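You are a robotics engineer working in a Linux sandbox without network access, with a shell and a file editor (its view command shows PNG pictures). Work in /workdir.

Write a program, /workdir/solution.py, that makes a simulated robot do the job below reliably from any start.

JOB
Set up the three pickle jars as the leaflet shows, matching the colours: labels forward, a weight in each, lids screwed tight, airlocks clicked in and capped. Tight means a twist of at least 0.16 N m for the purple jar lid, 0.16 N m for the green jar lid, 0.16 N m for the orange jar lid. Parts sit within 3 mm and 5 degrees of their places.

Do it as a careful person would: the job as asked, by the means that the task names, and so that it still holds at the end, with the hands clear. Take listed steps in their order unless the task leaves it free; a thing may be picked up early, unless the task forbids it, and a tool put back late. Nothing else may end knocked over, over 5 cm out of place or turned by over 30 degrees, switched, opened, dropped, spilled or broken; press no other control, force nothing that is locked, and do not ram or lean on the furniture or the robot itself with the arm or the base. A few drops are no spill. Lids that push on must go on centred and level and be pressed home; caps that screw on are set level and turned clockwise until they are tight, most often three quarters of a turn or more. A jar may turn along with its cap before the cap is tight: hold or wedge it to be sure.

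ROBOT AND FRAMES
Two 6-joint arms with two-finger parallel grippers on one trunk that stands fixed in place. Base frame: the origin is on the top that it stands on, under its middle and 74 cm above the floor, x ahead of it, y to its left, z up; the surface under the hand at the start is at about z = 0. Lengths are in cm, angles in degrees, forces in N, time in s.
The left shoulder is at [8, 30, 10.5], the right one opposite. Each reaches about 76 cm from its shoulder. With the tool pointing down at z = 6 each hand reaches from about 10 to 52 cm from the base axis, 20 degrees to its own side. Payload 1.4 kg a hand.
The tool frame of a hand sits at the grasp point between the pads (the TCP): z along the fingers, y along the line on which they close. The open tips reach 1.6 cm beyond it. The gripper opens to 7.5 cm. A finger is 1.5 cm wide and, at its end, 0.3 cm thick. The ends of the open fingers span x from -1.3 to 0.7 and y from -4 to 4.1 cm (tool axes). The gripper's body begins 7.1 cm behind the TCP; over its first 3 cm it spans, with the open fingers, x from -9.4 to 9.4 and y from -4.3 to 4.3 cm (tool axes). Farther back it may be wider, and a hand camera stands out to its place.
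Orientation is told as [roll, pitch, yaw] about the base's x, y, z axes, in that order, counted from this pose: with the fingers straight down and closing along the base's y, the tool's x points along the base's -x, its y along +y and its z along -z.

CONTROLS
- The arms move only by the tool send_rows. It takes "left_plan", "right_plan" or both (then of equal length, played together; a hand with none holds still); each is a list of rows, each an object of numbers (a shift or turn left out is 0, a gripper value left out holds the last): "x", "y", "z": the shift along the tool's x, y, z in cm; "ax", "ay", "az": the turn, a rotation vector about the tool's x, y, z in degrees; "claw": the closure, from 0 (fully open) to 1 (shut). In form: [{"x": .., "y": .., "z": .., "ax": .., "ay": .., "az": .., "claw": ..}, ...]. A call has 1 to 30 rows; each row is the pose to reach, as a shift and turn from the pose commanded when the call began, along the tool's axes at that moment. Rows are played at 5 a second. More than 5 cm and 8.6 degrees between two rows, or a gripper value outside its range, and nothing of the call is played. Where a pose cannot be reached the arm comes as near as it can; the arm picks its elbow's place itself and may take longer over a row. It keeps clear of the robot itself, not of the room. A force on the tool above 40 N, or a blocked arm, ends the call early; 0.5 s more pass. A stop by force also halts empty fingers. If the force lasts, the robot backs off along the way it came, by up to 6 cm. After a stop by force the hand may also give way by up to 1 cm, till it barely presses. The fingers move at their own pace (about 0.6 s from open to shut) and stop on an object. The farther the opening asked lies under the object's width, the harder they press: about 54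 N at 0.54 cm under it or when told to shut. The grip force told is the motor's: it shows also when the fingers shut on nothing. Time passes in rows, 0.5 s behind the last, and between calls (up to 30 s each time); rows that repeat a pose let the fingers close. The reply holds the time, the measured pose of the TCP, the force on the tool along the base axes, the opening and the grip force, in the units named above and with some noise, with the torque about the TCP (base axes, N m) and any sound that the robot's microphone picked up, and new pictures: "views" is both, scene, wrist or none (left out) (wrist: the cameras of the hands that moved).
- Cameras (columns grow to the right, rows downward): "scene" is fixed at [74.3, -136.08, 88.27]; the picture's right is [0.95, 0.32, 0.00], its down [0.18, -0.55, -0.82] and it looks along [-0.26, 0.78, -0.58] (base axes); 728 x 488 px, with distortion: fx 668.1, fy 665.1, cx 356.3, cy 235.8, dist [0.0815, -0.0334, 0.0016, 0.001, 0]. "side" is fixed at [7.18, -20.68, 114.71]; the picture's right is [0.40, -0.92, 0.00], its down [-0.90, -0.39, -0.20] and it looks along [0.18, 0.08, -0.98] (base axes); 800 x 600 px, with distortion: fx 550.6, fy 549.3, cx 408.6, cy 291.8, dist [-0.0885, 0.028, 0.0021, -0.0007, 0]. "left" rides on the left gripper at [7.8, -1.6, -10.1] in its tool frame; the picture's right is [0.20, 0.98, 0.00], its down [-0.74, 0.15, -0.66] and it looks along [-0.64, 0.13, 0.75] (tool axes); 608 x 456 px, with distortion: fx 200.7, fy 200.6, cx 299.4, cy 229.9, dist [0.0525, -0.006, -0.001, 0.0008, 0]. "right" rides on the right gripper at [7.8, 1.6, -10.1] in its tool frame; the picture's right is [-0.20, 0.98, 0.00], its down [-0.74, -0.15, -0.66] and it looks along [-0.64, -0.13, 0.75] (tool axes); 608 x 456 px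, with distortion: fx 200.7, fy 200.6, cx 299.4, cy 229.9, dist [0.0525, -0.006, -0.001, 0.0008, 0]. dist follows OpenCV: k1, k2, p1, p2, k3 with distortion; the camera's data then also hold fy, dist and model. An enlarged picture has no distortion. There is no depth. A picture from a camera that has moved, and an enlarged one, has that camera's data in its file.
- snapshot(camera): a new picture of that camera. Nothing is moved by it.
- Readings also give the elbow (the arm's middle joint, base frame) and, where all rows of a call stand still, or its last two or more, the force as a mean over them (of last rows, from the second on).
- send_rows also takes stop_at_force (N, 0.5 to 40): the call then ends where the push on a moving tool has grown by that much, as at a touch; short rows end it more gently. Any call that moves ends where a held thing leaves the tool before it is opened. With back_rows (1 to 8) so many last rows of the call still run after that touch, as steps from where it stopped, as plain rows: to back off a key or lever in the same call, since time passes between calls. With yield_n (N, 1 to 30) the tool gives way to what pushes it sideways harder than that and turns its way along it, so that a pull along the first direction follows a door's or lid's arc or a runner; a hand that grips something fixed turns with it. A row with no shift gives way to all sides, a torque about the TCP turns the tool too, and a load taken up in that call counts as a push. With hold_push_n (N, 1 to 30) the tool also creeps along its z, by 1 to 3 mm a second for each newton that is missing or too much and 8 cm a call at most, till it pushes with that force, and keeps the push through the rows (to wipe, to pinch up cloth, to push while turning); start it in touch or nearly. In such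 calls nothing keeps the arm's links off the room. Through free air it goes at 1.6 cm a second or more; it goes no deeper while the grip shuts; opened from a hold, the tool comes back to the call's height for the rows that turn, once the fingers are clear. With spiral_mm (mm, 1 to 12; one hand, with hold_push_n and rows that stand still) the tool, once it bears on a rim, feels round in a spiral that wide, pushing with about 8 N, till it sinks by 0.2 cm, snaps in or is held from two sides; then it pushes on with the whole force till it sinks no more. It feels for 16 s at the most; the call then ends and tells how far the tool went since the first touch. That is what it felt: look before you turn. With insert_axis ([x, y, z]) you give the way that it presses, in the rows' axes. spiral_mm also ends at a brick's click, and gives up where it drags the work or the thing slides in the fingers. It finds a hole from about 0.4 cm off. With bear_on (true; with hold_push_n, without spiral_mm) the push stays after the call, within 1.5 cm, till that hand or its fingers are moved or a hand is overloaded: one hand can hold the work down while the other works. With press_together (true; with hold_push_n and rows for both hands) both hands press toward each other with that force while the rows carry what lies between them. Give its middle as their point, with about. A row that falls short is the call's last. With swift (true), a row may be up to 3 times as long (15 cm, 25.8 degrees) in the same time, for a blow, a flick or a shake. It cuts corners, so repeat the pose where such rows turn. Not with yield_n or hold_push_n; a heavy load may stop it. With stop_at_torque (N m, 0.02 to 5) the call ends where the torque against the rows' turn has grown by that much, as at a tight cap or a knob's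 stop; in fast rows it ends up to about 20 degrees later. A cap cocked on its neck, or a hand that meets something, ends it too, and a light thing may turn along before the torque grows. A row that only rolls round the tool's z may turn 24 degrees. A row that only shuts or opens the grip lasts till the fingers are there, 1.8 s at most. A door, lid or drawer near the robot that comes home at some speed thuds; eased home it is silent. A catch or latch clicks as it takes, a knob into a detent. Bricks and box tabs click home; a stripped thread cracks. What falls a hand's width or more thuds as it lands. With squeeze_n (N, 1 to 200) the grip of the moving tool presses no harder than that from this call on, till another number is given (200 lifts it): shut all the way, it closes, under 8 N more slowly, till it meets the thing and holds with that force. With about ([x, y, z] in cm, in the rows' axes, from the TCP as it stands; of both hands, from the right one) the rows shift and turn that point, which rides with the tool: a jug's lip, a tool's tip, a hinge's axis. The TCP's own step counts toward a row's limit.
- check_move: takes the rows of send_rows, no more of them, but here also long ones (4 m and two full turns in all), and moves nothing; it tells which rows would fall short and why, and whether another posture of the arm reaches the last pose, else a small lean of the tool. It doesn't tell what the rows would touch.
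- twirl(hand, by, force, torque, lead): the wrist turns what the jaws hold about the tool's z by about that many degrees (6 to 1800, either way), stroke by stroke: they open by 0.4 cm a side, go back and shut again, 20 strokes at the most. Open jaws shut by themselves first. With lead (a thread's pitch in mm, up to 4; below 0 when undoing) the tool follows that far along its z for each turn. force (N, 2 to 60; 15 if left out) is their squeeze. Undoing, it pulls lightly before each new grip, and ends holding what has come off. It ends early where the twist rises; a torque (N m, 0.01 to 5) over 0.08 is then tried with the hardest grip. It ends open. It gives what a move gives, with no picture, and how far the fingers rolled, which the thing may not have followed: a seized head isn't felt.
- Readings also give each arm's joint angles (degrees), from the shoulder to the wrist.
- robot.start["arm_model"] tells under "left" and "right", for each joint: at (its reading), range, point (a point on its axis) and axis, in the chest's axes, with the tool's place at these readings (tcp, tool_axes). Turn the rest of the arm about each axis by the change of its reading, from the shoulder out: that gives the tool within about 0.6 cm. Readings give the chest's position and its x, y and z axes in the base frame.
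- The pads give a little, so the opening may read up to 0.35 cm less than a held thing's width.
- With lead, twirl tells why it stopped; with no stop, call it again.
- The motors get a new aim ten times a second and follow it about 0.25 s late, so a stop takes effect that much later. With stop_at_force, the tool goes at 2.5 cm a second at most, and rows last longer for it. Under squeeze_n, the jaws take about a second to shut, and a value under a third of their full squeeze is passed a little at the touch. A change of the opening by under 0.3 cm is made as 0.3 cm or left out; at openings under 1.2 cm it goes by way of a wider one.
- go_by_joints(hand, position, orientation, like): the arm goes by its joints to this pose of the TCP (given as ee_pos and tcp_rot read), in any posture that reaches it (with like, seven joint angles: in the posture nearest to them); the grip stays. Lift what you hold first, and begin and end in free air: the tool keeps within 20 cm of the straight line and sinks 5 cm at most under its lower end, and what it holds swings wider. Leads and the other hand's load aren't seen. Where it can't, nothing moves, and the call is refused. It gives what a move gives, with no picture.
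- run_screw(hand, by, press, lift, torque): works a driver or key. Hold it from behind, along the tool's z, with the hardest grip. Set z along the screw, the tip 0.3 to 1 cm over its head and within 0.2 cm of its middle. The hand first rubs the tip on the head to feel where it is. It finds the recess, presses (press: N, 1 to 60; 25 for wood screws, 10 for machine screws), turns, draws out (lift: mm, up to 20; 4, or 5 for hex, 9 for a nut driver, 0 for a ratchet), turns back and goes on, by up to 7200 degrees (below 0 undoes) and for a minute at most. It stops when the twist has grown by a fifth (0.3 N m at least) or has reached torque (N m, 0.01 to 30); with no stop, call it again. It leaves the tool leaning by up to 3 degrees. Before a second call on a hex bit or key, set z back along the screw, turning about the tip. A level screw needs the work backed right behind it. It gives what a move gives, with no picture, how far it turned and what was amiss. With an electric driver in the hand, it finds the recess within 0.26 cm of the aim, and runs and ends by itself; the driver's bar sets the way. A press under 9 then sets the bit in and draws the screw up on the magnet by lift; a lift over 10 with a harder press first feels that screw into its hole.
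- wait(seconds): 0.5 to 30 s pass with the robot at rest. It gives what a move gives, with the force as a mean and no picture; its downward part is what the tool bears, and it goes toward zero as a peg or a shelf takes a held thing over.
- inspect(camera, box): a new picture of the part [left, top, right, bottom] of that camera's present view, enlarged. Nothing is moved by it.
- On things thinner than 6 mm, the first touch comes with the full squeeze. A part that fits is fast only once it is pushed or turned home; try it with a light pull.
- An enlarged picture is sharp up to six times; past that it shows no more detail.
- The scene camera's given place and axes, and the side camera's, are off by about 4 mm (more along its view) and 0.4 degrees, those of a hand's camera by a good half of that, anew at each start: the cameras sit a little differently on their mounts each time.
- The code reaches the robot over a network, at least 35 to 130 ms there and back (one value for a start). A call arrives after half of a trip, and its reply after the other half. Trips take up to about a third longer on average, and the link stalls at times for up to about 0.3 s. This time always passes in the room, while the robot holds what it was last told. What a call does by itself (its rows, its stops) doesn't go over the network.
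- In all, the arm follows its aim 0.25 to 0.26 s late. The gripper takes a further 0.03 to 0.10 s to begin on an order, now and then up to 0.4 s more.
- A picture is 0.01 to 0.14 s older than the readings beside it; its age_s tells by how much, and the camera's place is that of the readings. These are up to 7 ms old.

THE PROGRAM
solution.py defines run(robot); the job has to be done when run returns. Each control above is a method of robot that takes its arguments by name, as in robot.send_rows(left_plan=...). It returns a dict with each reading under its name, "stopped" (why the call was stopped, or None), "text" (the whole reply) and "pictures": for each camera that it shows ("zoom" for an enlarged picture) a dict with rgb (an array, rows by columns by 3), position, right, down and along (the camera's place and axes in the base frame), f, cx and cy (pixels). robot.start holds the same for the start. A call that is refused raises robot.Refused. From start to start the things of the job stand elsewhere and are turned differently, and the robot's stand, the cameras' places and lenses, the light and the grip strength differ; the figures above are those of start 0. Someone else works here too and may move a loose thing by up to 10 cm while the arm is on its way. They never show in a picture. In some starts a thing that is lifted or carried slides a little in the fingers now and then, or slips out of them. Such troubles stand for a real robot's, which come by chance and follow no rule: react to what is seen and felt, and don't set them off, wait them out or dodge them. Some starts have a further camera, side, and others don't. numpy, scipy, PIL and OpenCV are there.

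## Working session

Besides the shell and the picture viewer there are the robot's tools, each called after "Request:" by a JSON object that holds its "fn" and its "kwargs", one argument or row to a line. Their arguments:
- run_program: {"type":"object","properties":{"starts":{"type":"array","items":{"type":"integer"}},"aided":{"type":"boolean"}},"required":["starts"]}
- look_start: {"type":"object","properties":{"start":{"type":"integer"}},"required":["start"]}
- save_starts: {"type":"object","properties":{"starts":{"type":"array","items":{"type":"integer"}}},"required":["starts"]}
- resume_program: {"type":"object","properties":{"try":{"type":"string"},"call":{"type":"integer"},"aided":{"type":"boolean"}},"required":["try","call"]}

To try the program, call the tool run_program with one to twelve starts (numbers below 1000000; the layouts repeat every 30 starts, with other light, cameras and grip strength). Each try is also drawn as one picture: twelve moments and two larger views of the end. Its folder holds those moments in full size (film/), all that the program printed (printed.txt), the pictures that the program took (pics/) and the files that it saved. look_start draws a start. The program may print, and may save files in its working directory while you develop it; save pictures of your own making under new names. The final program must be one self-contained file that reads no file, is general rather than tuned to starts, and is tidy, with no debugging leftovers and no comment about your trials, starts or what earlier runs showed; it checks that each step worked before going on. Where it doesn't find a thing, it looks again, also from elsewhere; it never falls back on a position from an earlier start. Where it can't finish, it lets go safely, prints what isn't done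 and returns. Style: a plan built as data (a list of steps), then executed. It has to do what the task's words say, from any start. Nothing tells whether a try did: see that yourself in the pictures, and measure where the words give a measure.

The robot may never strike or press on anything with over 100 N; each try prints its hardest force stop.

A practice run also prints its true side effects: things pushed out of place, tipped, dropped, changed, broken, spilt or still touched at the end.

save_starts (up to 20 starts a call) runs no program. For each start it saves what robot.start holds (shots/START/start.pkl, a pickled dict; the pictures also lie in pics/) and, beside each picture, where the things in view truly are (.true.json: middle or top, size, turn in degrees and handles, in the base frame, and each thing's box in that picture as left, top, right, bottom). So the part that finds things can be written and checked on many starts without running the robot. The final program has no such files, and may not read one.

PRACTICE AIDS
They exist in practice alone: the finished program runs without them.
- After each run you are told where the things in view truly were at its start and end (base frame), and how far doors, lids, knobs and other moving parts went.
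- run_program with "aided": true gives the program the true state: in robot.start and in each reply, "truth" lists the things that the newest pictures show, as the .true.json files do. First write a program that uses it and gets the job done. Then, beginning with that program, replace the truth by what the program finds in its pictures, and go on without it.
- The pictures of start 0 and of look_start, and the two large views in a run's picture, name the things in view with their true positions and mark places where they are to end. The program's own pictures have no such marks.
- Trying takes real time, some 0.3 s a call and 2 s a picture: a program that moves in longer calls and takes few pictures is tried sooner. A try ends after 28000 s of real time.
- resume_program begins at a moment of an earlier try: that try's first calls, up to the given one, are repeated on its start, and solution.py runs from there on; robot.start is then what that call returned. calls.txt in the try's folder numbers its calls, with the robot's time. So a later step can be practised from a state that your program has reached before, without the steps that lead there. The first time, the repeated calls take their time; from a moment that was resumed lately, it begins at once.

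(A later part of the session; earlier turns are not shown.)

```bash
cd /workdir; cat src/a_*.py src/b_*.py src/c_*.py
```

```text
"""Set up three pickle jars in their rack: jars, weights, lids, airlocks, caps.

Lengths are in cm and angles in degrees. A pose is a 4 x 4 matrix in the base
frame; most functions also take stacks of poses.
"""
import collections
import contextlib
import functools
import itertools
import math
from dataclasses import dataclass

import cv2
import numpy as np
from scipy.spatial.transform import Rotation

X, Y, Z = np.eye(3)


class Trouble(Exception):
    """A step did not go as it should; the text says how."""


# ---------------------------------------------------------------- geometry

def norm(vector):
    return np.linalg.norm(vector, axis=-1)


def unit(vector):
    return vector / np.maximum(norm(vector), 1e-9)[..., None]


def ramp(value, zero, one):
    return np.clip((value - zero) / (one - zero), 0, 1)


def grid(*axes):
    """All combinations of the axes' values, one to a row."""
    return np.stack(np.meshgrid(*axes, indexing='ij'), -1).reshape(-1, len(axes)).astype(float)


def frame(position=(0, 0, 0), turn=(0, 0, 0)):
    """The pose with this position and rotation vector."""
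    position, turn = np.broadcast_arrays(np.asarray(position, float), np.asarray(turn, float))
    pose = np.zeros(turn.shape[:-1] + (4, 4))
    matrix = Rotation.from_rotvec(np.radians(turn).reshape(-1, 3)).as_matrix()
    pose[..., :3, :3] = matrix.reshape(turn.shape + (3,))
    pose[..., :3, 3] = position
    pose[..., 3, 3] = 1
    return pose


def spin(axis, angle):
    return frame(turn=np.multiply.outer(angle, axis))


def place(pose):
    return pose[..., :3, 3]


def turn_of(pose):
    turn = Rotation.from_matrix(pose[..., :3, :3].reshape(-1, 3, 3)).as_rotvec(degrees=True)
    return turn.reshape(pose.shape[:-2] + (3,))


def between(start, end):
    """Shift and turn from one pose to another, in the first one's axes."""
    step = np.linalg.inv(start) @ end
    return np.concatenate([place(step), turn_of(step)], -1)


def apply(pose, points):
    return points @ np.swapaxes(pose[..., :3, :3], -1, -2) + place(pose)[..., None, :]


def to_local(pose, points):
    return (points - place(pose)) @ pose[:3, :3]


def moved(pose, shift):
    return frame(shift) @ pose


def turned(pose, turn, about):
    """The pose turned by a rotation vector of the base frame about a point."""
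    return frame(about, turn) @ frame(-np.asarray(about)) @ pose


def swung(pose, angles):
    """The pose turned about the vertical through its origin."""
    return turned(pose, np.multiply.outer(angles, Z), place(pose))


def lean(pose):
    """The angle between the pose's z and the vertical."""
    return np.degrees(np.arccos(np.clip(pose[..., 2, 2], -1, 1)))


def righting(pose):
    """The smallest turn that makes the pose's z vertical."""
    return unit(np.cross(pose[..., :3, 2], Z)) * lean(pose)[..., None]


def bearing(vector):
    return np.degrees(np.arctan2(vector[..., 1], vector[..., 0]))


def wrapped(angle):
    return (angle + 180) % 360 - 180


def line(start, end, step=1.5, turn_step=5):
    """Poses along the straight way from start (left out) to end."""
    way = between(start, end)
    count = max(1, math.ceil(max(norm(way[:3]) / step, norm(way[3:]) / turn_step)))
    part = np.arange(1, count + 1)[:, None] / count
    return start @ frame(part * way[:3], part * way[3:])


@dataclass
class Solid:
    """An obstacle: a box whose edges along z are rounded, at most to a cylinder."""
    pose: np.ndarray
    half: np.ndarray
    rounding: float = 0.0

    def at(self, pose):
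        return Solid(pose @ self.pose, self.half, self.rounding)

    def distance(self, points):
        out = np.abs(to_local(self.pose, points)) - self.half
        side = norm(np.maximum(out[..., :2] + self.rounding, 0)) - self.rounding
        return np.hypot(np.maximum(side, 0), np.maximum(out[..., 2], 0))

    def points(self):
        """Points all over its walls."""
        around = np.linspace(0, 2 * np.pi, 16, endpoint=False) + np.pi / 16
        ways = np.c_[np.cos(around), np.sin(around)]
        rim = np.sign(ways) * (self.half[:2] - self.rounding) + self.rounding * ways
        levels = np.linspace(-self.half[2], self.half[2], 2 + int(self.half[2]))
        return apply(self.pose, np.vstack([np.c_[rim, np.full(16, z)] for z in levels]))


def block(half_x, half_y, low, high, rounding=0.0):
    return Solid(frame([0, 0, (low + high) / 2]), np.array([half_x, half_y, (high - low) / 2]), rounding)


def drum(radius, low, high):
    return block(radius, radius, low, high, radius)


def clearance(balls, solids, enough=4.0):
    """The least gap between each set of balls (x, y, z, radius) and the solids."""
    flat = balls.reshape(-1, 4)
    gap = np.full(len(flat), float(enough))
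    low, high = (flat[:, :3] - flat[:, 3:]).T.copy(), (flat[:, :3] + flat[:, 3:]).T.copy()
    for solid in solids:
        middle, size = place(solid.pose), np.abs(solid.pose[:3, :3]) @ solid.half + enough
        near = np.flatnonzero((low[0] < middle[0] + size[0]) & (high[0] > middle[0] - size[0])
                              & (low[1] < middle[1] + size[1]) & (high[1] > middle[1] - size[1])
                              & (low[2] < middle[2] + size[2]))
        if len(near):
            gap[near] = np.minimum(gap[near], solid.distance(flat[near, :3]) - flat[near, 3])
    return gap.reshape(balls.shape[:-1]).min(-1)


# ---------------------------------------------------------------- the robot's build

SHOULDER, UPPER_ARM, FOREARM, WRIST, HAND, TCP_OFFSET, ELBOW_BEND = 2.0, 26.4, 25.22, 7.4, 16.62, 4.4, 13.78
BASES = {'left': np.array([6, 30, 10.5]), 'right': np.array([6, -30, 10.5])}
JOINT_LOW = np.array([-148, -50, ELBOW_BEND + 4, -88, -88, -118])
JOINT_HIGH = np.array([148, 118, 175, 88, 88, 118])
JOINT_GIVE = np.array([0.15, 0.15, 0.2, 4.8, 4.4, 4.4])  # degrees per N m
FULLY_OPEN = 7.5
FINGERS_DOWN = spin(Y, 180)

# Balls (x, y, z, radius) that cover upper arm, forearm and wrist, each in its link's frame.
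LINK_BALLS = [np.array([(0, 0, z, 4.5) for z in (16, 21)] + [(0, 0, UPPER_ARM, 5.5)]),
              np.array([(0, 0, z, 3.8) for z in (6, 11, 16, 21, FOREARM)]),
              np.array([(-4, 0, 3, 3.6), (-6, 0, WRIST, 3.7), (-2, 0, WRIST, 3.6)])]
# The same for the gripper's motor, rails, camera stalk and camera, in the tool frame.
BODY_BALLS = np.array([(-4.4, 0, z, 3.2) for z in (-11, -14, -17)] + [(-8.4, 0, -10.3, 2.0)]
                      + [(x, y, -8.2, 1.1) for x in (-8.9, -6, -3.2, -0.4) for y in (-3.5, -1.2, 1.2, 3.5)]
                      + [(x, 0, -12, 1.0) for x in (0, 2, 4, 6)])
CAMERA_BALLS = {'left': (8.6, -1.7, -11, 1.7), 'right': (8.6, 1.7, -11, 1.7)}
# Cuts through a finger: z, the x of its sloped edge, its thickness. Its straight edge is at x = 0.7.
FINGER_CUTS = np.array([(1.6, -0.75, 0.3), (0.6, -1.7, 0.4), (-0.4, -2.6, 0.55), (-1.4, -3.5, 0.65),
                        (-2.6, -4.6, 1.1), (-3.8, -5.7, 1.6), (-4.8, -7.8, 2.0), (-5.9, -9.8, 2.4),
                        (-7.2, -9.8, 2.4)])


def facing(azimuth, tilt, roll=0):
    """The tool's orientation with level pads and the fingers tilted from straight down toward an azimuth."""
    return spin(Z, azimuth) @ spin(-Y, tilt) @ FINGERS_DOWN @ spin(Z, roll)


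def links(hand, joints):
    """The poses of upper arm, forearm, wrist and tool."""
    q = np.moveaxis(joints, -1, 0)[..., None]
    upper = frame(BASES[hand], q[0] * Z) @ frame(SHOULDER * X, q[1] * Y)
    fore = upper @ frame(UPPER_ARM * Z, (q[2] - ELBOW_BEND) * Y)
    wrist = fore @ frame(FOREARM * Z, (q[3] + ELBOW_BEND) * Y)
    tool = wrist @ frame(WRIST * Z, q[4] * X) @ spin(Z, q[5][..., 0]) @ frame([TCP_OFFSET, 0, HAND])
    return upper, fore, wrist, tool


def forward(hand, joints):
    return links(hand, joints)[-1]


def backward(hand, tool):
    """The joint angles for a tool pose; a pose that is too far gives a straight elbow."""
    centre = place(tool) - tool[..., :3, :3] @ [TCP_OFFSET, 0, HAND] - BASES[hand]
    heading = bearing(centre)
    axes = spin(-Z, heading) @ tool
    side = np.arcsin(np.clip(-axes[..., 1, 2], -1, 1))
    pitch = np.arctan2(axes[..., 0, 2], axes[..., 2, 2]) % (2 * np.pi)
    roll = np.arctan2(axes[..., 1, 0], axes[..., 1, 1])
    out = norm(centre[..., :2]) - SHOULDER - WRIST * np.sin(pitch)
    up = centre[..., 2] - WRIST * np.cos(pitch)
    bend = np.arccos(np.clip((out ** 2 + up ** 2 - UPPER_ARM ** 2 - FOREARM ** 2) / (2 * UPPER_ARM * FOREARM), -1, 1))
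    shoulder = np.arctan2(out, up) - np.arctan2(FOREARM * np.sin(bend), UPPER_ARM + FOREARM * np.cos(bend))
    joints = np.degrees(np.stack([np.radians(heading), shoulder, bend, pitch - shoulder - bend, side, roll], -1))
    return joints + [0, 0, ELBOW_BEND, -ELBOW_BEND, 0, 0]


def strained(hand, joints, force):
    """The pose to command so that the soft joints stay where they are while the fingertips exert a force."""
    tips = place(forward(hand, joints + np.vstack([np.zeros(6), 1e-3 * np.eye(6)])) @ frame(Z))
    levers = (tips[1:] - tips[0]) / math.radians(1e-3) / 100
    return forward(hand, joints + JOINT_GIVE * (levers @ force))


def finger_points(opening):
    """Points on the two fingers, in the tool frame."""
    one = np.array([(x, opening / 2 + y, z) for z, edge, thick in FINGER_CUTS
                    for x, y in ((0.7, 0), (0.7, thick), (edge, 0), (edge, thick), (edge / 2, thick))])
    return one, one * [1, -1, 1]


def hand_balls(hand, opening):
    fingers = np.vstack(finger_points(opening))
    return np.vstack([np.c_[fingers, np.zeros(len(fingers))], BODY_BALLS, CAMERA_BALLS[hand]])


def carried(pose, balls):
    points = apply(pose, balls[:, :3])
    return np.concatenate([points, np.broadcast_to(balls[:, 3:], points.shape[:-1] + (1,))], -1)


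def arm_balls(hand, joints):
    return np.concatenate([carried(*pair) for pair in zip(links(hand, joints), LINK_BALLS)], -2)


# The camera pole, and the arms' pedestals with their plates.
ROBOT_SOLIDS = [drum(4.8, 0, 6), drum(3.2, 0, 90)] + [
    solid.at(frame(base * [1, 1, 0])) for base in BASES.values() for solid in (drum(5.2, 0, 14), block(3.8, 10.2, 0, 1.2))]


def joint_errors(joints, errors):
    """How far the joints truly stand from their readings: an offset each, and a sag under the arm's weight."""
    q = np.radians(np.moveaxis(joints, -1, 0))
    pitch = q[1] + q[2] + q[3]
    hand = np.sin(pitch) * (0.6 + 0.4 * np.cos(q[4]))
    elbow = np.sin(q[1] + q[2] - math.radians(ELBOW_BEND)) + 0.3 * hand
    none = np.zeros_like(pitch)
    loads = np.stack([none, np.sin(q[1]) + 0.6 * elbow - 1, elbow - 1, hand, np.cos(pitch) * np.sin(q[4]),
                      np.sin(pitch) * np.sin(q[5])], -1)
    return errors[..., :6] + errors[..., 6:12] * loads


# The spread of these errors, and of the shift and turn of the hand's camera on its mount.
ERROR_SPREAD = [0.8, 0.8, 1.2, 2.5, 2.5, 2.5] + [0.01, 0.6, 1.0, 1.5, 1.0, 0.5] + [0.25] * 3 + [0.25] * 3


# ---------------------------------------------------------------- the things

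COLOURS = ('purple', 'green', 'orange')
PARTS = ('jar', 'weight', 'lid', 'airlock', 'cap')
ROUND = ('weight', 'lid', 'cap')
POCKETS = (-10.0, 0.0, 10.0)
POCKET_FLOOR, RACK_TOP = 0.8, 2.5


def rings(*cuts):
    """Points on circles (radius, z) about the z axis."""
    around = np.linspace(0, 2 * np.pi, 48, endpoint=False)
    return np.vstack([np.c_[r * np.cos(around), r * np.sin(around), np.full(48, z)] for r, z in cuts])


def slab(xs, ys, zs):
    """Points along the long edges of a box."""
    return grid(np.linspace(*xs, 16), ys, zs)


def rounded_square(half, rounding, zs):
    return np.vstack([rings(*((rounding, z) for z in zs)) + corner
                      for corner in grid((-1, 1), (-1, 1), (0,)) * (half - rounding)])


@dataclass
class Shape:
    """A kind of thing. Its origin is the middle of its foot (an airlock's tip), with z up when it is fitted."""
    solids: list  # what it fills
    pieces: list  # convex pieces whose outlines show in a picture: (points, how the inside looks)
    middle: float = 0.0  # z of its middle
    grip_z: float = 0.0  # z at which the fingers take it
    grip_width: float = 0.0
    seat: float = 0.0  # z of its origin over the table when it is fitted
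    entry: float = 0.0  # how far above its seat it begins to go in
    period: float = 1.0  # the least turn about z after which its outline is the same


BOARD = frame([0, -9.5, 0], [-29, 0, 0])
SHAPES = {
    'jar': Shape([block(2.8, 2.8, 0, 7.2, 0.5), drum(2.55, 7.2, 9.4)],
                 [(rounded_square(2.6, 0.7, (0.3, 6.35)), 'pickles'), (rounded_square(2.8, 0.75, (0, 6.8)), 'glass'),
                  (rings((2.5, 7.6), (2.5, 9.4)), 'glass')], 4.0, 4.8, 5.6, POCKET_FLOOR, 1.7, period=90),
    'weight': Shape([drum(1.9, 0, 0.9), drum(0.8, 0.9, 2.45)],
                    [(rings((1.75, 0), (1.9, 0.15), (1.9, 0.75), (1.75, 0.9)), 'pale'),
                     (rings((0.78, 2.0), (0.8, 2.2), (0.62, 2.45)), 'knob')], 1.0, 2.0, 1.6, 7.2, 3.0),
    'lid': Shape([drum(2.95, 0, 1.8), drum(1.0, 1.8, 2.4)],
                 [(rings((2.94, 0), (2.95, 1.83)), 'paint'), (rings((2.95, 1.83)), 'top'),
                  (rings((0.99, 1.83), (0.97, 2.4)), 'dark')], 1.2, 1.35, 5.8, 8.8, 1.4),
    'airlock': Shape([drum(0.45, 0, 0.9), drum(0.9, 0.9, 1.7), drum(1.5, 1.7, 6.7)],
                     [(rings((0.28, 0), (0.42, 0.35), (0.42, 0.72)), 'paint'), (rings((0.78, 0.9), (0.78, 1.5)), 'paint'),
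                      (rings((0.78, 1.5), (1.48, 2.3), (1.48, 3.1)), 'paint'), (rings((0.8, 3.1), (0.8, 5.4)), 'paint'),
                      (rings((1.48, 4.55), (1.48, 4.7)), 'thin paint'), (rings((1.48, 3.1), (1.48, 6.7)), 'glass')],
                     3.35, 4.2, 2.96, 10.3, 0.9),
    'cap': Shape([drum(1.9, 0, 1.6)],
                 [(rings((1.88, 0), (1.88, 1.5), (1.8, 1.6)), 'pale'), (rings((1.82, 1.58)), 'bright')],
                 0.8, 1.35, 3.76, 15.7, 1.3),
    'rack': Shape([block(15, 4.5, 0, RACK_TOP), block(17.5, 1.3, 0, 0.5)],
                  [(slab((-15, 15), (side * 2.9, side * 4.5), (0, RACK_TOP)), 'wood') for side in (-1, 1)]
                  + [(slab((-14.8, 14.8), (-3, 3), (0, RACK_TOP)), 'wood')]
                  + [(slab((x - 3.08, x + 3.08), (-3.08, 3.08), (RACK_TOP,)), 'hollow') for x in POCKETS],
                  1.2, period=180),
    'stand': Shape([block(9.5, 2.2, 0, 1.8)], [(slab((-9.5, 9.5), (-2.2, 2.2), (0, 1.8)), 'wood')], 0.9, 1.35, 4.4, period=180),
    'leaflet': Shape([Solid(BOARD @ frame([0, 5, 15]), np.array([21, 5, 15.5]))],
                     [(apply(BOARD, slab((-21, 21), (0,), (0, 30.4))), 'bright')], 13.0, period=360),
}


@dataclass(eq=False)
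class Thing:
    kind: str
    colour: str
    pose: np.ndarray
    pocket: str = None  # the colour of the jar that it has been fitted to
    labels: np.ndarray = 0.0  # what the pictures so far have shown of labels on its faces
    turned: float = 0.0  # how far a lid has been screwed on

    def __str__(self):
        return f'{self.colour or ""} {self.kind}'.strip()

    @property
    def shape(self):
        return SHAPES[self.kind]

    @property
    def middle(self):
        return place(self.pose) + self.shape.middle * self.pose[:3, 2]

    @property
    def loose(self):
        return self.kind in (*PARTS, 'stand') and not self.pocket

    def solids(self, pose=None):
        return [solid.at(self.pose if pose is None else pose) for solid in self.shape.solids]

    def points(self, pose=None):
        return np.vstack([solid.points() for solid in self.solids(pose)])


def solids_of(things):
    return [solid for thing in things for solid in thing.solids()]
```

```bash
cd /workdir; cat src/d_*.py src/e_*.py
```

```text
# ---------------------------------------------------------------- measuring in pictures

# Each colour's hues (where they begin, are sure, and end) and the saturation at which it is sure.
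HUES = {'purple': ((270, 288, 342, 356), 0.42), 'green': ((48, 62, 132, 150), 0.42),
        'orange': ((12, 20, 31, 38), 0.5), 'wood': ((24, 32, 48, 58), 0.33)}
ON_TOP = ('top', 'dark', 'bright', 'hollow')  # the looks of pieces that show from above only


def saturation(rgb):
    return np.ptp(rgb, axis=-1) / (rgb.max(-1) + 12)


def tint(rgb, colour):
    """How surely (0 to 1) the pixels have this colour."""
    hues, sure = HUES[colour]
    hue = cv2.cvtColor(np.float32(rgb), cv2.COLOR_RGB2HSV)[..., 0] if rgb.size else rgb[..., 0]
    return np.float32(np.interp(hue, hues, (0, 1, 1, 0)) * ramp(saturation(rgb), 0.14, sure))


def edge_likeness(look, colour, inner, outer):
    """How well (0 to 1) the colours inside and outside an edge suit a piece with this look."""
    light = (inner.sum(-1) + 20) / (outer.sum(-1) + 20)
    if look in ('paint', 'pickles', 'wood'):
        colour = 'wood' if look == 'wood' else colour
        return ramp(tint(inner, colour) - tint(outer, colour), 0.12, 0.5)
    if look == 'thin paint':
        return 0.5 * ramp(tint(inner, colour) - tint(outer, colour), 0.1, 0.5)
    if look == 'dark':
        return tint(outer, colour) * ramp(light, 0.87, 0.6)
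    if look == 'hollow':
        return 0.5 * tint(outer, 'wood') * ramp(light, 0.92, 0.7)
    if look == 'glass':
        return 0.6 - 0.5 * tint(inner, colour) * ramp(tint(outer, colour), 0.6, 0.2)
    if look == 'top':
        return tint(inner, colour) * ramp(light, 1.05, 1.2)
    if look == 'bright':
        return ramp(saturation(inner), 0.35, 0.2) * ramp(light, 1.02, 1.15)
    return ramp(saturation(inner), 0.5, 0.35)


def camera_pose(picture):
    u, _, v = np.linalg.svd(np.column_stack([picture['right'], picture['down'], picture['along']]))
    pose = frame(picture['position'])
    pose[:3, :3] = u @ v
    return pose


class View:
    """A picture with its camera's pose and lens, and the convex point sets that hide parts of it."""

    def __init__(self, picture, pose, balance, screens=()):
        self.image = cv2.GaussianBlur(picture['rgb'].astype(np.float32), (0, 0), 0.7) * np.float32(balance)
        self.size = np.array(self.image.shape[1::-1])
        self.focal = np.array([picture['f'], picture.get('fy', picture['f'])])
        self.centre = np.array([picture['cx'], picture['cy']])
        self.lens = picture.get('dist', (0, 0, 0, 0))[:4]
        self.pose = pose
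        self.screens = list(screens)

    def depth(self, points):
        return (points - place(self.pose)) @ self.pose[:3, 2]

    def flat(self, points):
        local = to_local(self.pose, points)
        return local[..., :2] / np.maximum(local[..., 2:], 0.05)

    def pixel(self, points):
        x, y = np.moveaxis(self.flat(points), -1, 0)
        k1, k2, p1, p2 = self.lens
        r2 = np.minimum(x * x + y * y, 4)
        scale = 1 + k1 * r2 + k2 * r2 * r2
        bent = [x * scale + 2 * p1 * x * y + p2 * (r2 + 2 * x * x), y * scale + p1 * (r2 + 2 * y * y) + 2 * p2 * x * y]
        return np.stack(bent, -1) * self.focal + self.centre

    def shows(self, pixels, margin=3):
        return ((pixels >= margin) & (pixels <= self.size - 1 - margin)).all(-1)

    def sample(self, pixels, image=None):
        image = self.image if image is None else image
        where = pixels.astype(np.float32).reshape(len(pixels), -1, 2)
        values = cv2.remap(image, where, None, cv2.INTER_LINEAR, borderMode=cv2.BORDER_REPLICATE)
        return values.reshape(pixels.shape[:-1] + image.shape[2:])

    def hull(self, points):
        """The points that make the outline of a convex set, in order."""
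        points = points[self.depth(points) > 0.8]
        if len(points) < 3:
            return points[:0]
        return points[cv2.convexHull(self.flat(points).astype(np.float32), returnPoints=False)[:, 0]]

    def covers(self, hull, points, margin):
        """Which points appear inside an outline, or within a margin (as an angle in radians) of it."""
        if len(hull) < 3:
            return np.zeros(len(points), bool)
        corners = self.flat(hull)
        outward = unit(np.roll(corners, -1, 0) - corners)[:, ::-1] * [1, -1]
        return (self.flat(points) @ outward.T - (corners * outward).sum(1) < margin).all(1)

    def hides(self, points, margin=0.012):
        hidden = np.zeros(len(points), bool)
        distance = norm(points - place(self.pose))
        for screen in self.screens:
            hidden |= self.covers(self.hull(screen), points, margin) & (distance > norm(screen - place(self.pose)).min())
        return hidden


def outline(view, shape, pose):
    """The outline of a shape: its points in sight, their tangents and pieces, and what share of all they are."""
    hulls = [view.hull(apply(pose, points)) for points, _ in shape.pieces]
    spacing = max(0.06, 2.5 * norm(place(pose) - place(view.pose)) / view.focal[0])
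    parts, eye = [np.zeros((0, 7))], to_local(pose, place(view.pose))
    for index, hull in enumerate(hulls):
        if len(hull) < 3 or shape.pieces[index][1] in ON_TOP and eye[2] < shape.pieces[index][0][:, 2].min() + 1:
            continue
        sides = np.roll(hull, -1, 0) - hull
        ends = np.cumsum(norm(sides))
        along = np.arange(spacing / 2, ends[-1], spacing)
        side = np.searchsorted(ends, along)
        tangents = unit(sides[side])
        points = hull[side] + sides[side] - tangents * (ends[side] - along)[:, None]
        keep = np.ones(len(points), bool)
        for other, (_, look) in enumerate(shape.pieces):
            if other != index and look == shape.pieces[index][1] and look != 'hollow':
                keep &= ~view.covers(hulls[other], points, -0.001)
        parts.append(np.c_[points, tangents, np.full(len(points), index)][keep])
    edges = np.vstack(parts)
    seen = view.shows(view.pixel(edges[:, :3])) & ~view.hides(edges[:, :3])
    return edges[seen, :3], edges[seen, 3:6], edges[seen, 6], seen.sum() / max(len(seen), 1)


def edges_across(view, thing, pixels, outward, pieces, reach):
    """The offsets and scores of the edges that lie on short lines across an outline."""
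    steps = np.arange(-reach - 4, reach + 5)
    lines = pixels[:, None] + steps[:, None] * outward[:, None]
    along = outward[:, None, ::-1] * [1.5, -1.5]
    colours = sum(view.sample(lines + k * along) for k in (-1, 0, 1)) / 3
    slope = norm(colours[:, 2:] - colours[:, :-2]) * 160 / (colours[:, 1:-1].max(-1) + 40)
    before, peak, after = slope[:, 2:-4], slope[:, 3:-3], slope[:, 4:-2]
    inner, outer = (colours[:, 1:-7] + colours[:, 2:-6]) / 2, (colours[:, 6:-2] + colours[:, 7:-1]) / 2
    sharpness = peak - np.minimum(slope[:, :-6], slope[:, 6:])
    scores = ramp(np.minimum(sharpness, 3 * sharpness - peak), 3, 14) * (peak > before) * (peak >= after)
    scores *= view.shows(lines[:, 4:-4])
    for index, (_, look) in enumerate(thing.shape.pieces):
        own = pieces == index
        scores[own] *= edge_likeness(look, thing.colour, inner[own], outer[own])
    offsets = steps[4:-4] + 0.5 * (before - after) / np.minimum(before - 2 * peak + after, -1e-6)
    return np.where(scores > 0, offsets, 0), scores.astype(float)


def consensus(offsets, scores, slopes, amounts, blur, draws=600):
    """Of many changes that put a few outline points on edges, the one that puts the most of them there."""
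    count, reach = slopes.shape[1], offsets.shape[1] // 2
    if not scores.any():
        return -amounts
    drawn = np.random.default_rng(0).choice(scores.size, (draws, count + 1), p=scores.ravel() / scores.sum())
    chosen = slopes[drawn // scores.shape[1]] / blur
    stiffness = np.swapaxes(chosen, 1, 2) @ chosen + np.eye(count)
    pull = np.einsum('dpc,dp->dc', chosen, offsets.ravel()[drawn] / blur) - amounts
    changes = np.vstack([np.zeros(count), np.linalg.solve(stiffness, pull[..., None])[..., 0]])
    steps = np.arange(-reach, reach + 1)
    support = np.minimum(scores @ np.exp(-0.5 * ((steps[:, None] - steps) / blur) ** 2), 1)
    expected = np.rint(changes @ slopes.T).astype(int)
    found = support[np.arange(len(slopes)), np.clip(expected, -reach, reach) + reach] * (np.abs(expected) <= reach)
    return changes[(found.mean(1) - 0.003 * np.square(amounts + changes).sum(1)).argmax()]


@dataclass
class Fit:
    pose: np.ndarray
    quality: float  # the share of the visible outline that lies on a suitable edge
    in_sight: float  # the share of the outline that is visible
    by_piece: list  # the quality of each piece's outline
    amounts: np.ndarray
    covariance: np.ndarray


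def fit(view, thing, start, freedom, reaches=(20, 10, 5, 3)):
    """Move a thing from a start pose until its outline lies on the picture's edges.

    The columns of freedom are the shifts and turns (in the start's axes) that are one standard deviation.
    """
    count = freedom.shape[1]

    def pose_at(amounts):
        step = amounts @ freedom.T
        return start @ frame(step[..., :3], step[..., 3:])

    amounts, weights, stiffness = np.zeros(count), np.zeros(1), np.eye(count)
    for reach in reaches:
        pose = pose_at(amounts)
        points, tangents, pieces, in_sight = outline(view, thing.shape, pose)
        if len(points) < 12:
            return Fit(start, 0.0, 0.0, [0.0] * len(thing.shape.pieces), np.zeros(count), np.eye(count))
        pixels = view.pixel(points)
        outward = unit(view.pixel(points + 0.01 * tangents) - pixels)[:, ::-1] * [1, -1]
        offsets, scores = edges_across(view, thing, pixels, outward, pieces, reach)
        nudged = apply(pose_at(amounts + 1e-3 * np.eye(count)), to_local(pose, points))
        slopes = ((view.pixel(nudged) - pixels) * outward).sum(-1).T / 1e-3
        change = consensus(offsets, scores, slopes, amounts, max(reach / 9, 1.0))
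        for blur in np.repeat(np.geomspace(max(reach / 6, 1.5), max(reach / 12, 0.8), 3), 2):
            misses = offsets - (slopes @ change)[:, None]
            pulls = scores * np.exp(-0.5 * (misses / blur) ** 2)
            total = pulls.sum(1)
            weights = total / (total + 0.05)
            weighted = slopes.T * weights / (4 * blur * blur)
            stiffness = weighted @ slopes + np.eye(count)
            change += np.linalg.solve(stiffness, weighted @ ((pulls * misses).sum(1) / (total + 1e-9)) - amounts - change)
        amounts = amounts + change
    by_piece = [weights[pieces == index].sum() / max((pieces == index).sum(), 1) for index in range(len(thing.shape.pieces))]
    return Fit(pose_at(amounts), weights.mean(), in_sight, by_piece, amounts, np.linalg.inv(stiffness))


def freedom(pose, about, axes, shifts, turns):
    """Freedom for a fit: spreads of shifts along the given axes, and of turns round them at a point."""
    axes, lever = pose[:3, :3].T @ axes, to_local(pose, about)
    turning = axes * turns
    return np.block([[axes * shifts, np.radians(np.cross(lever, turning.T).T)], [np.zeros((3, 3)), turning]])


class Calibration:
    """A Kalman filter over both arms' errors and the rack's place, fed with pictures of the rack."""

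    def __init__(self, mounts):
        self.mounts = mounts
        self.state = np.zeros(2 * len(ERROR_SPREAD) + 3)
        self.covariance = np.diag(np.square(2 * ERROR_SPREAD + [1.5, 1.5, 3.0]))

    def errors(self, hand, state=None):
        first = len(ERROR_SPREAD) * (hand == 'right')
        return (self.state if state is None else state)[..., first:first + len(ERROR_SPREAD)]

    def tool(self, hand, reading, state=None):
        """Where the tool truly is when it reads so."""
        joints = backward(hand, reading)
        return forward(hand, joints + joint_errors(joints, self.errors(hand, state)))

    def joints(self, hand, tool):
        """The joint readings at which the tool truly is there."""
        joints = backward(hand, tool)
        return joints - joint_errors(joints, self.errors(hand))

    def camera(self, hand, reading, state=None):
        errors = self.errors(hand, state)
        return self.tool(hand, reading, state) @ frame(errors[..., 12:15], errors[..., 15:]) @ self.mounts[hand]

    def rack(self, state=None):
        x, y, yaw = np.moveaxis((self.state if state is None else state)[..., -3:], -1, 0)
        return frame(np.stack([x, y, 0 * x], -1), yaw[..., None] * Z)

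    def learn(self, hand, reading, view, rack):
        """Take in a picture. Returns the rack's pose as this arm has to aim at it from here, or None."""
        states = self.state + 1e-3 * np.vstack([np.zeros(len(self.state)), np.eye(len(self.state))])
        seen = np.linalg.inv(self.camera(hand, reading, states)) @ self.rack(states)
        slopes = between(seen[0], seen[1:]).T / 1e-3
        start = view.pose @ seen[0]
        play = freedom(start, place(view.pose), np.eye(3), [0.06] * 3, [0.2] * 3)
        spread = np.linalg.cholesky(slopes @ self.covariance @ slopes.T + play @ play.T)
        pixels = 2.5 * view.focal[0] * math.sqrt(np.square(spread[:3]).sum()) / norm(place(seen[0]))
        found = fit(view, rack, start, spread, search_reaches(pixels))
        if found.quality < 0.45 or found.in_sight < 0.12:
            return None
        gain = self.covariance @ slopes.T @ np.linalg.inv(spread).T
        self.state = self.state + gain @ found.amounts
        self.covariance = self.covariance + gain @ (found.covariance - np.eye(6)) @ gain.T
        return self.camera(hand, reading) @ np.linalg.inv(view.pose) @ found.pose


def search_reaches(pixels):
    """Ever shorter search lines for a fit whose start may be so many pixels off."""
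    return [reach for reach in (48, 32, 20, 20, 10, 10) if reach < 1.6 * pixels] + [6, 4, 3]


# ---------------------------------------------------------------- finding things in pictures

def stances(kind, tilts=None):
    """The poses in which a thing may rest on the table with its middle over the origin."""
    shape = SHAPES[kind]
    poses = []
    for tilt in tilts or (90 if kind == 'airlock' else 0,):
        yaws = np.arange(0, shape.period if tilt % 180 == 0 else 360, 15.0 if kind in PARTS else 5.0)
        pose = spin(Y, -tilt) @ frame(-shape.middle * Z)
        lowest = min(apply(pose, points)[:, 2].min() for points, _ in shape.pieces)
        poses.append(frame(-lowest * Z, np.outer(yaws, Z)) @ pose)
    return np.concatenate(poses)


@functools.cache
def probes(kind):
    """Points inside the part of a thing that has its colour, and points round that part."""
    shape = SHAPES[kind]
    pieces = [points for points, look in shape.pieces if look == shape.pieces[0][1]]
    inner = np.vstack([points - 0.35 * np.clip(points - points.mean(0), -1, 1) for points in pieces])
    whole = np.vstack(pieces)
    x, y, _ = np.abs(whole).max(0) + 1.0
    if kind == 'leaflet':
        inner = apply(BOARD @ frame([0, 0, 15.2], 90 * X), border(19.5, 13.7))
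        outer = apply(BOARD @ frame([0, 0, 15.2], 90 * X), border(23, 17.2))
    elif kind in ('rack', 'stand'):
        outer = border(x, y) + 0.8 * Z
    else:
        outer = rings(*((x * (1.2 if kind == 'jar' else 1), z) for z in np.quantile(whole[:, 2], (0.2, 0.6))))[::3]
    return np.random.default_rng(0).permutation(inner)[:56], outer


def border(half_x, half_y):
    """Points round a level rectangle."""
    along = np.linspace(-1, 1, 10)
    return np.vstack([grid(along, (-1, 1), (0,)), grid((-1, 1), along, (0,))]) * [half_x, half_y, 0]


def likeness(view, thing):
    """A picture of how much the pixels look like the thing; nothing where they are screened."""
    if thing.kind in ('weight', 'cap', 'leaflet'):
        image = 1.5 * np.log(view.image.min(-1) + 20)
    else:
        image = tint(view.image, thing.colour or 'wood')
    for screen in view.screens:
        hull = view.hull(screen)
        if len(hull) > 2:
            cv2.fillConvexPoly(image, np.clip(view.pixel(hull), -9999, 9999).round().astype(np.int32), np.nan)
    return np.pad(image, 1, constant_values=np.nan)


def contrasts(view, image, kind, poses, step=1):
    """For each pose, by how much more a likeness picture holds inside the thing than round it."""
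    def values(points):
        points = apply(poses, points[::step])
        pixels = np.where(view.depth(points)[..., None] > 1, view.pixel(points), -1)
        x, y = np.moveaxis(np.clip(pixels.round() + 1, 0, view.size + 1).astype(int), -1, 0)
        return np.sort(image[y, x], -1)

    def share(values, part):
        return np.take_along_axis(values, (part * np.isfinite(values).sum(-1, keepdims=True)).astype(int), -1)[..., 0]

    inner, outer = map(values, probes(kind))
    inside = np.mean([share(inner, part) for part in (0.05, 0.15, 0.3, 0.5, 0.7)], 0)
    outside = np.mean([share(outer, part) for part in (0.3, 0.45, 0.6, 0.75, 0.85)], 0)
    in_sight = np.isfinite(inner).mean(-1) * np.isfinite(outer).mean(-1)
    return np.nan_to_num((inside - outside) * ramp(in_sight, 0.1, 1) ** 0.4)


def likely_poses(view, thing, poses, count, apart):
    """Those of the poses that suit the picture best and lie apart."""
    image = likeness(view, thing)
    poses = poses[view.shows(view.pixel(place(poses)), -view.size.max()) & (view.depth(place(poses)) > 1)]
    if len(poses) > 20000:
        poses = poses[np.argsort(-contrasts(view, image, thing.kind, poses, 7))[:10000]]
    scores = contrasts(view, image, thing.kind, poses)
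    ends = apply(poses, np.array([[0, 0, 0], [0, 0, 2 * thing.shape.middle], [thing.shape.period / 40, 0, 0]]))
    chosen = []
    while len(chosen) < count and scores.max(initial=0) > 0.08:
        best = scores.argmax()
        chosen.append(poses[best])
        scores[norm(ends - ends[best]).max(1) < apart] = 0
    return chosen


def spread(poses, spots):
    return moved(poses, spots[:, None]).reshape(-1, 4, 4)


def fit_resting(view, thing, pose, doubt):
    """Fit a thing that rests within about doubt of a pose."""
    middle = place(pose @ frame(thing.shape.middle * Z))
    tilt = 2.5 if thing.kind == 'airlock' else 1.5 if thing.pocket else 0.05
    turn = 0.01 if thing.kind in ROUND else (6 if thing.kind in PARTS else 2.5) * doubt
    far = view.depth(middle) > 40
    leeway = freedom(pose, middle, np.eye(3), [doubt, doubt, 0.05 if far else 0.3], [tilt, tilt, turn])
    return fit(view, thing, pose, leeway, search_reaches(2 * doubt * view.focal[0] / view.depth(middle)))


def best_of(fits):
    return max(filter(None, fits), key=lambda found: found.quality * found.in_sight ** 0.3, default=None)


def locate(view, thing, poses, count, apart):
    """The best fit of a thing that begins at one of the likeliest of these poses, or None."""
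    return best_of(fit_resting(view, thing, pose, apart / 2) for pose in likely_poses(view, thing, poses, count, apart))


def face_colours(view, pose, xs, y, zs):
    """The colours on a patch of a thing's front face, and how clearly (0 to 1) the view shows them."""
    points = apply(pose, grid(xs, (y,), zs))
    pixels = view.pixel(points)
    seen = view.shows(pixels) & ~view.hides(points) & (view.depth(points) > 1)
    square_on = unit(points.mean(0) - place(view.pose)) @ pose[:3, 1]
    return view.sample(pixels[:, None])[seen], ramp(square_on, 0.2, 0.55) * ramp(seen.mean(), 0.3, 0.9)


def jar_labels(view, jar, pose):
    """For each face of a jar, from the front round to the left: above 0 if it looks labelled, below if not."""
    faces = [face_colours(view, pose @ spin(Z, angle), np.linspace(-1.5, 1.5, 9), -2.8, np.linspace(3.7, 5.3, 5))
             for angle in (0, 90, 180, 270)]
    return np.array([clarity and clarity * (1 - 2 * ramp(tint(colours, jar.colour).mean(), 0.1, 0.5))
                     for colours, clarity in faces])


def rack_labels(view, pose):
    """For the rack's front and back and each pocket along it, how much the label there has each colour."""
    labels = np.zeros((2, 3, 3))
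    for side, pocket in itertools.product(range(2), range(3)):
        colours, clarity = face_colours(view, pose @ spin(Z, 180 * side), POCKETS[pocket] + np.linspace(-3, 3, 25), -4.5,
                                        np.linspace(0.6, 1.9, 6))
        labels[side, pocket] = [clarity and clarity * tint(colours, colour).mean() for colour in COLOURS]
    return labels
```

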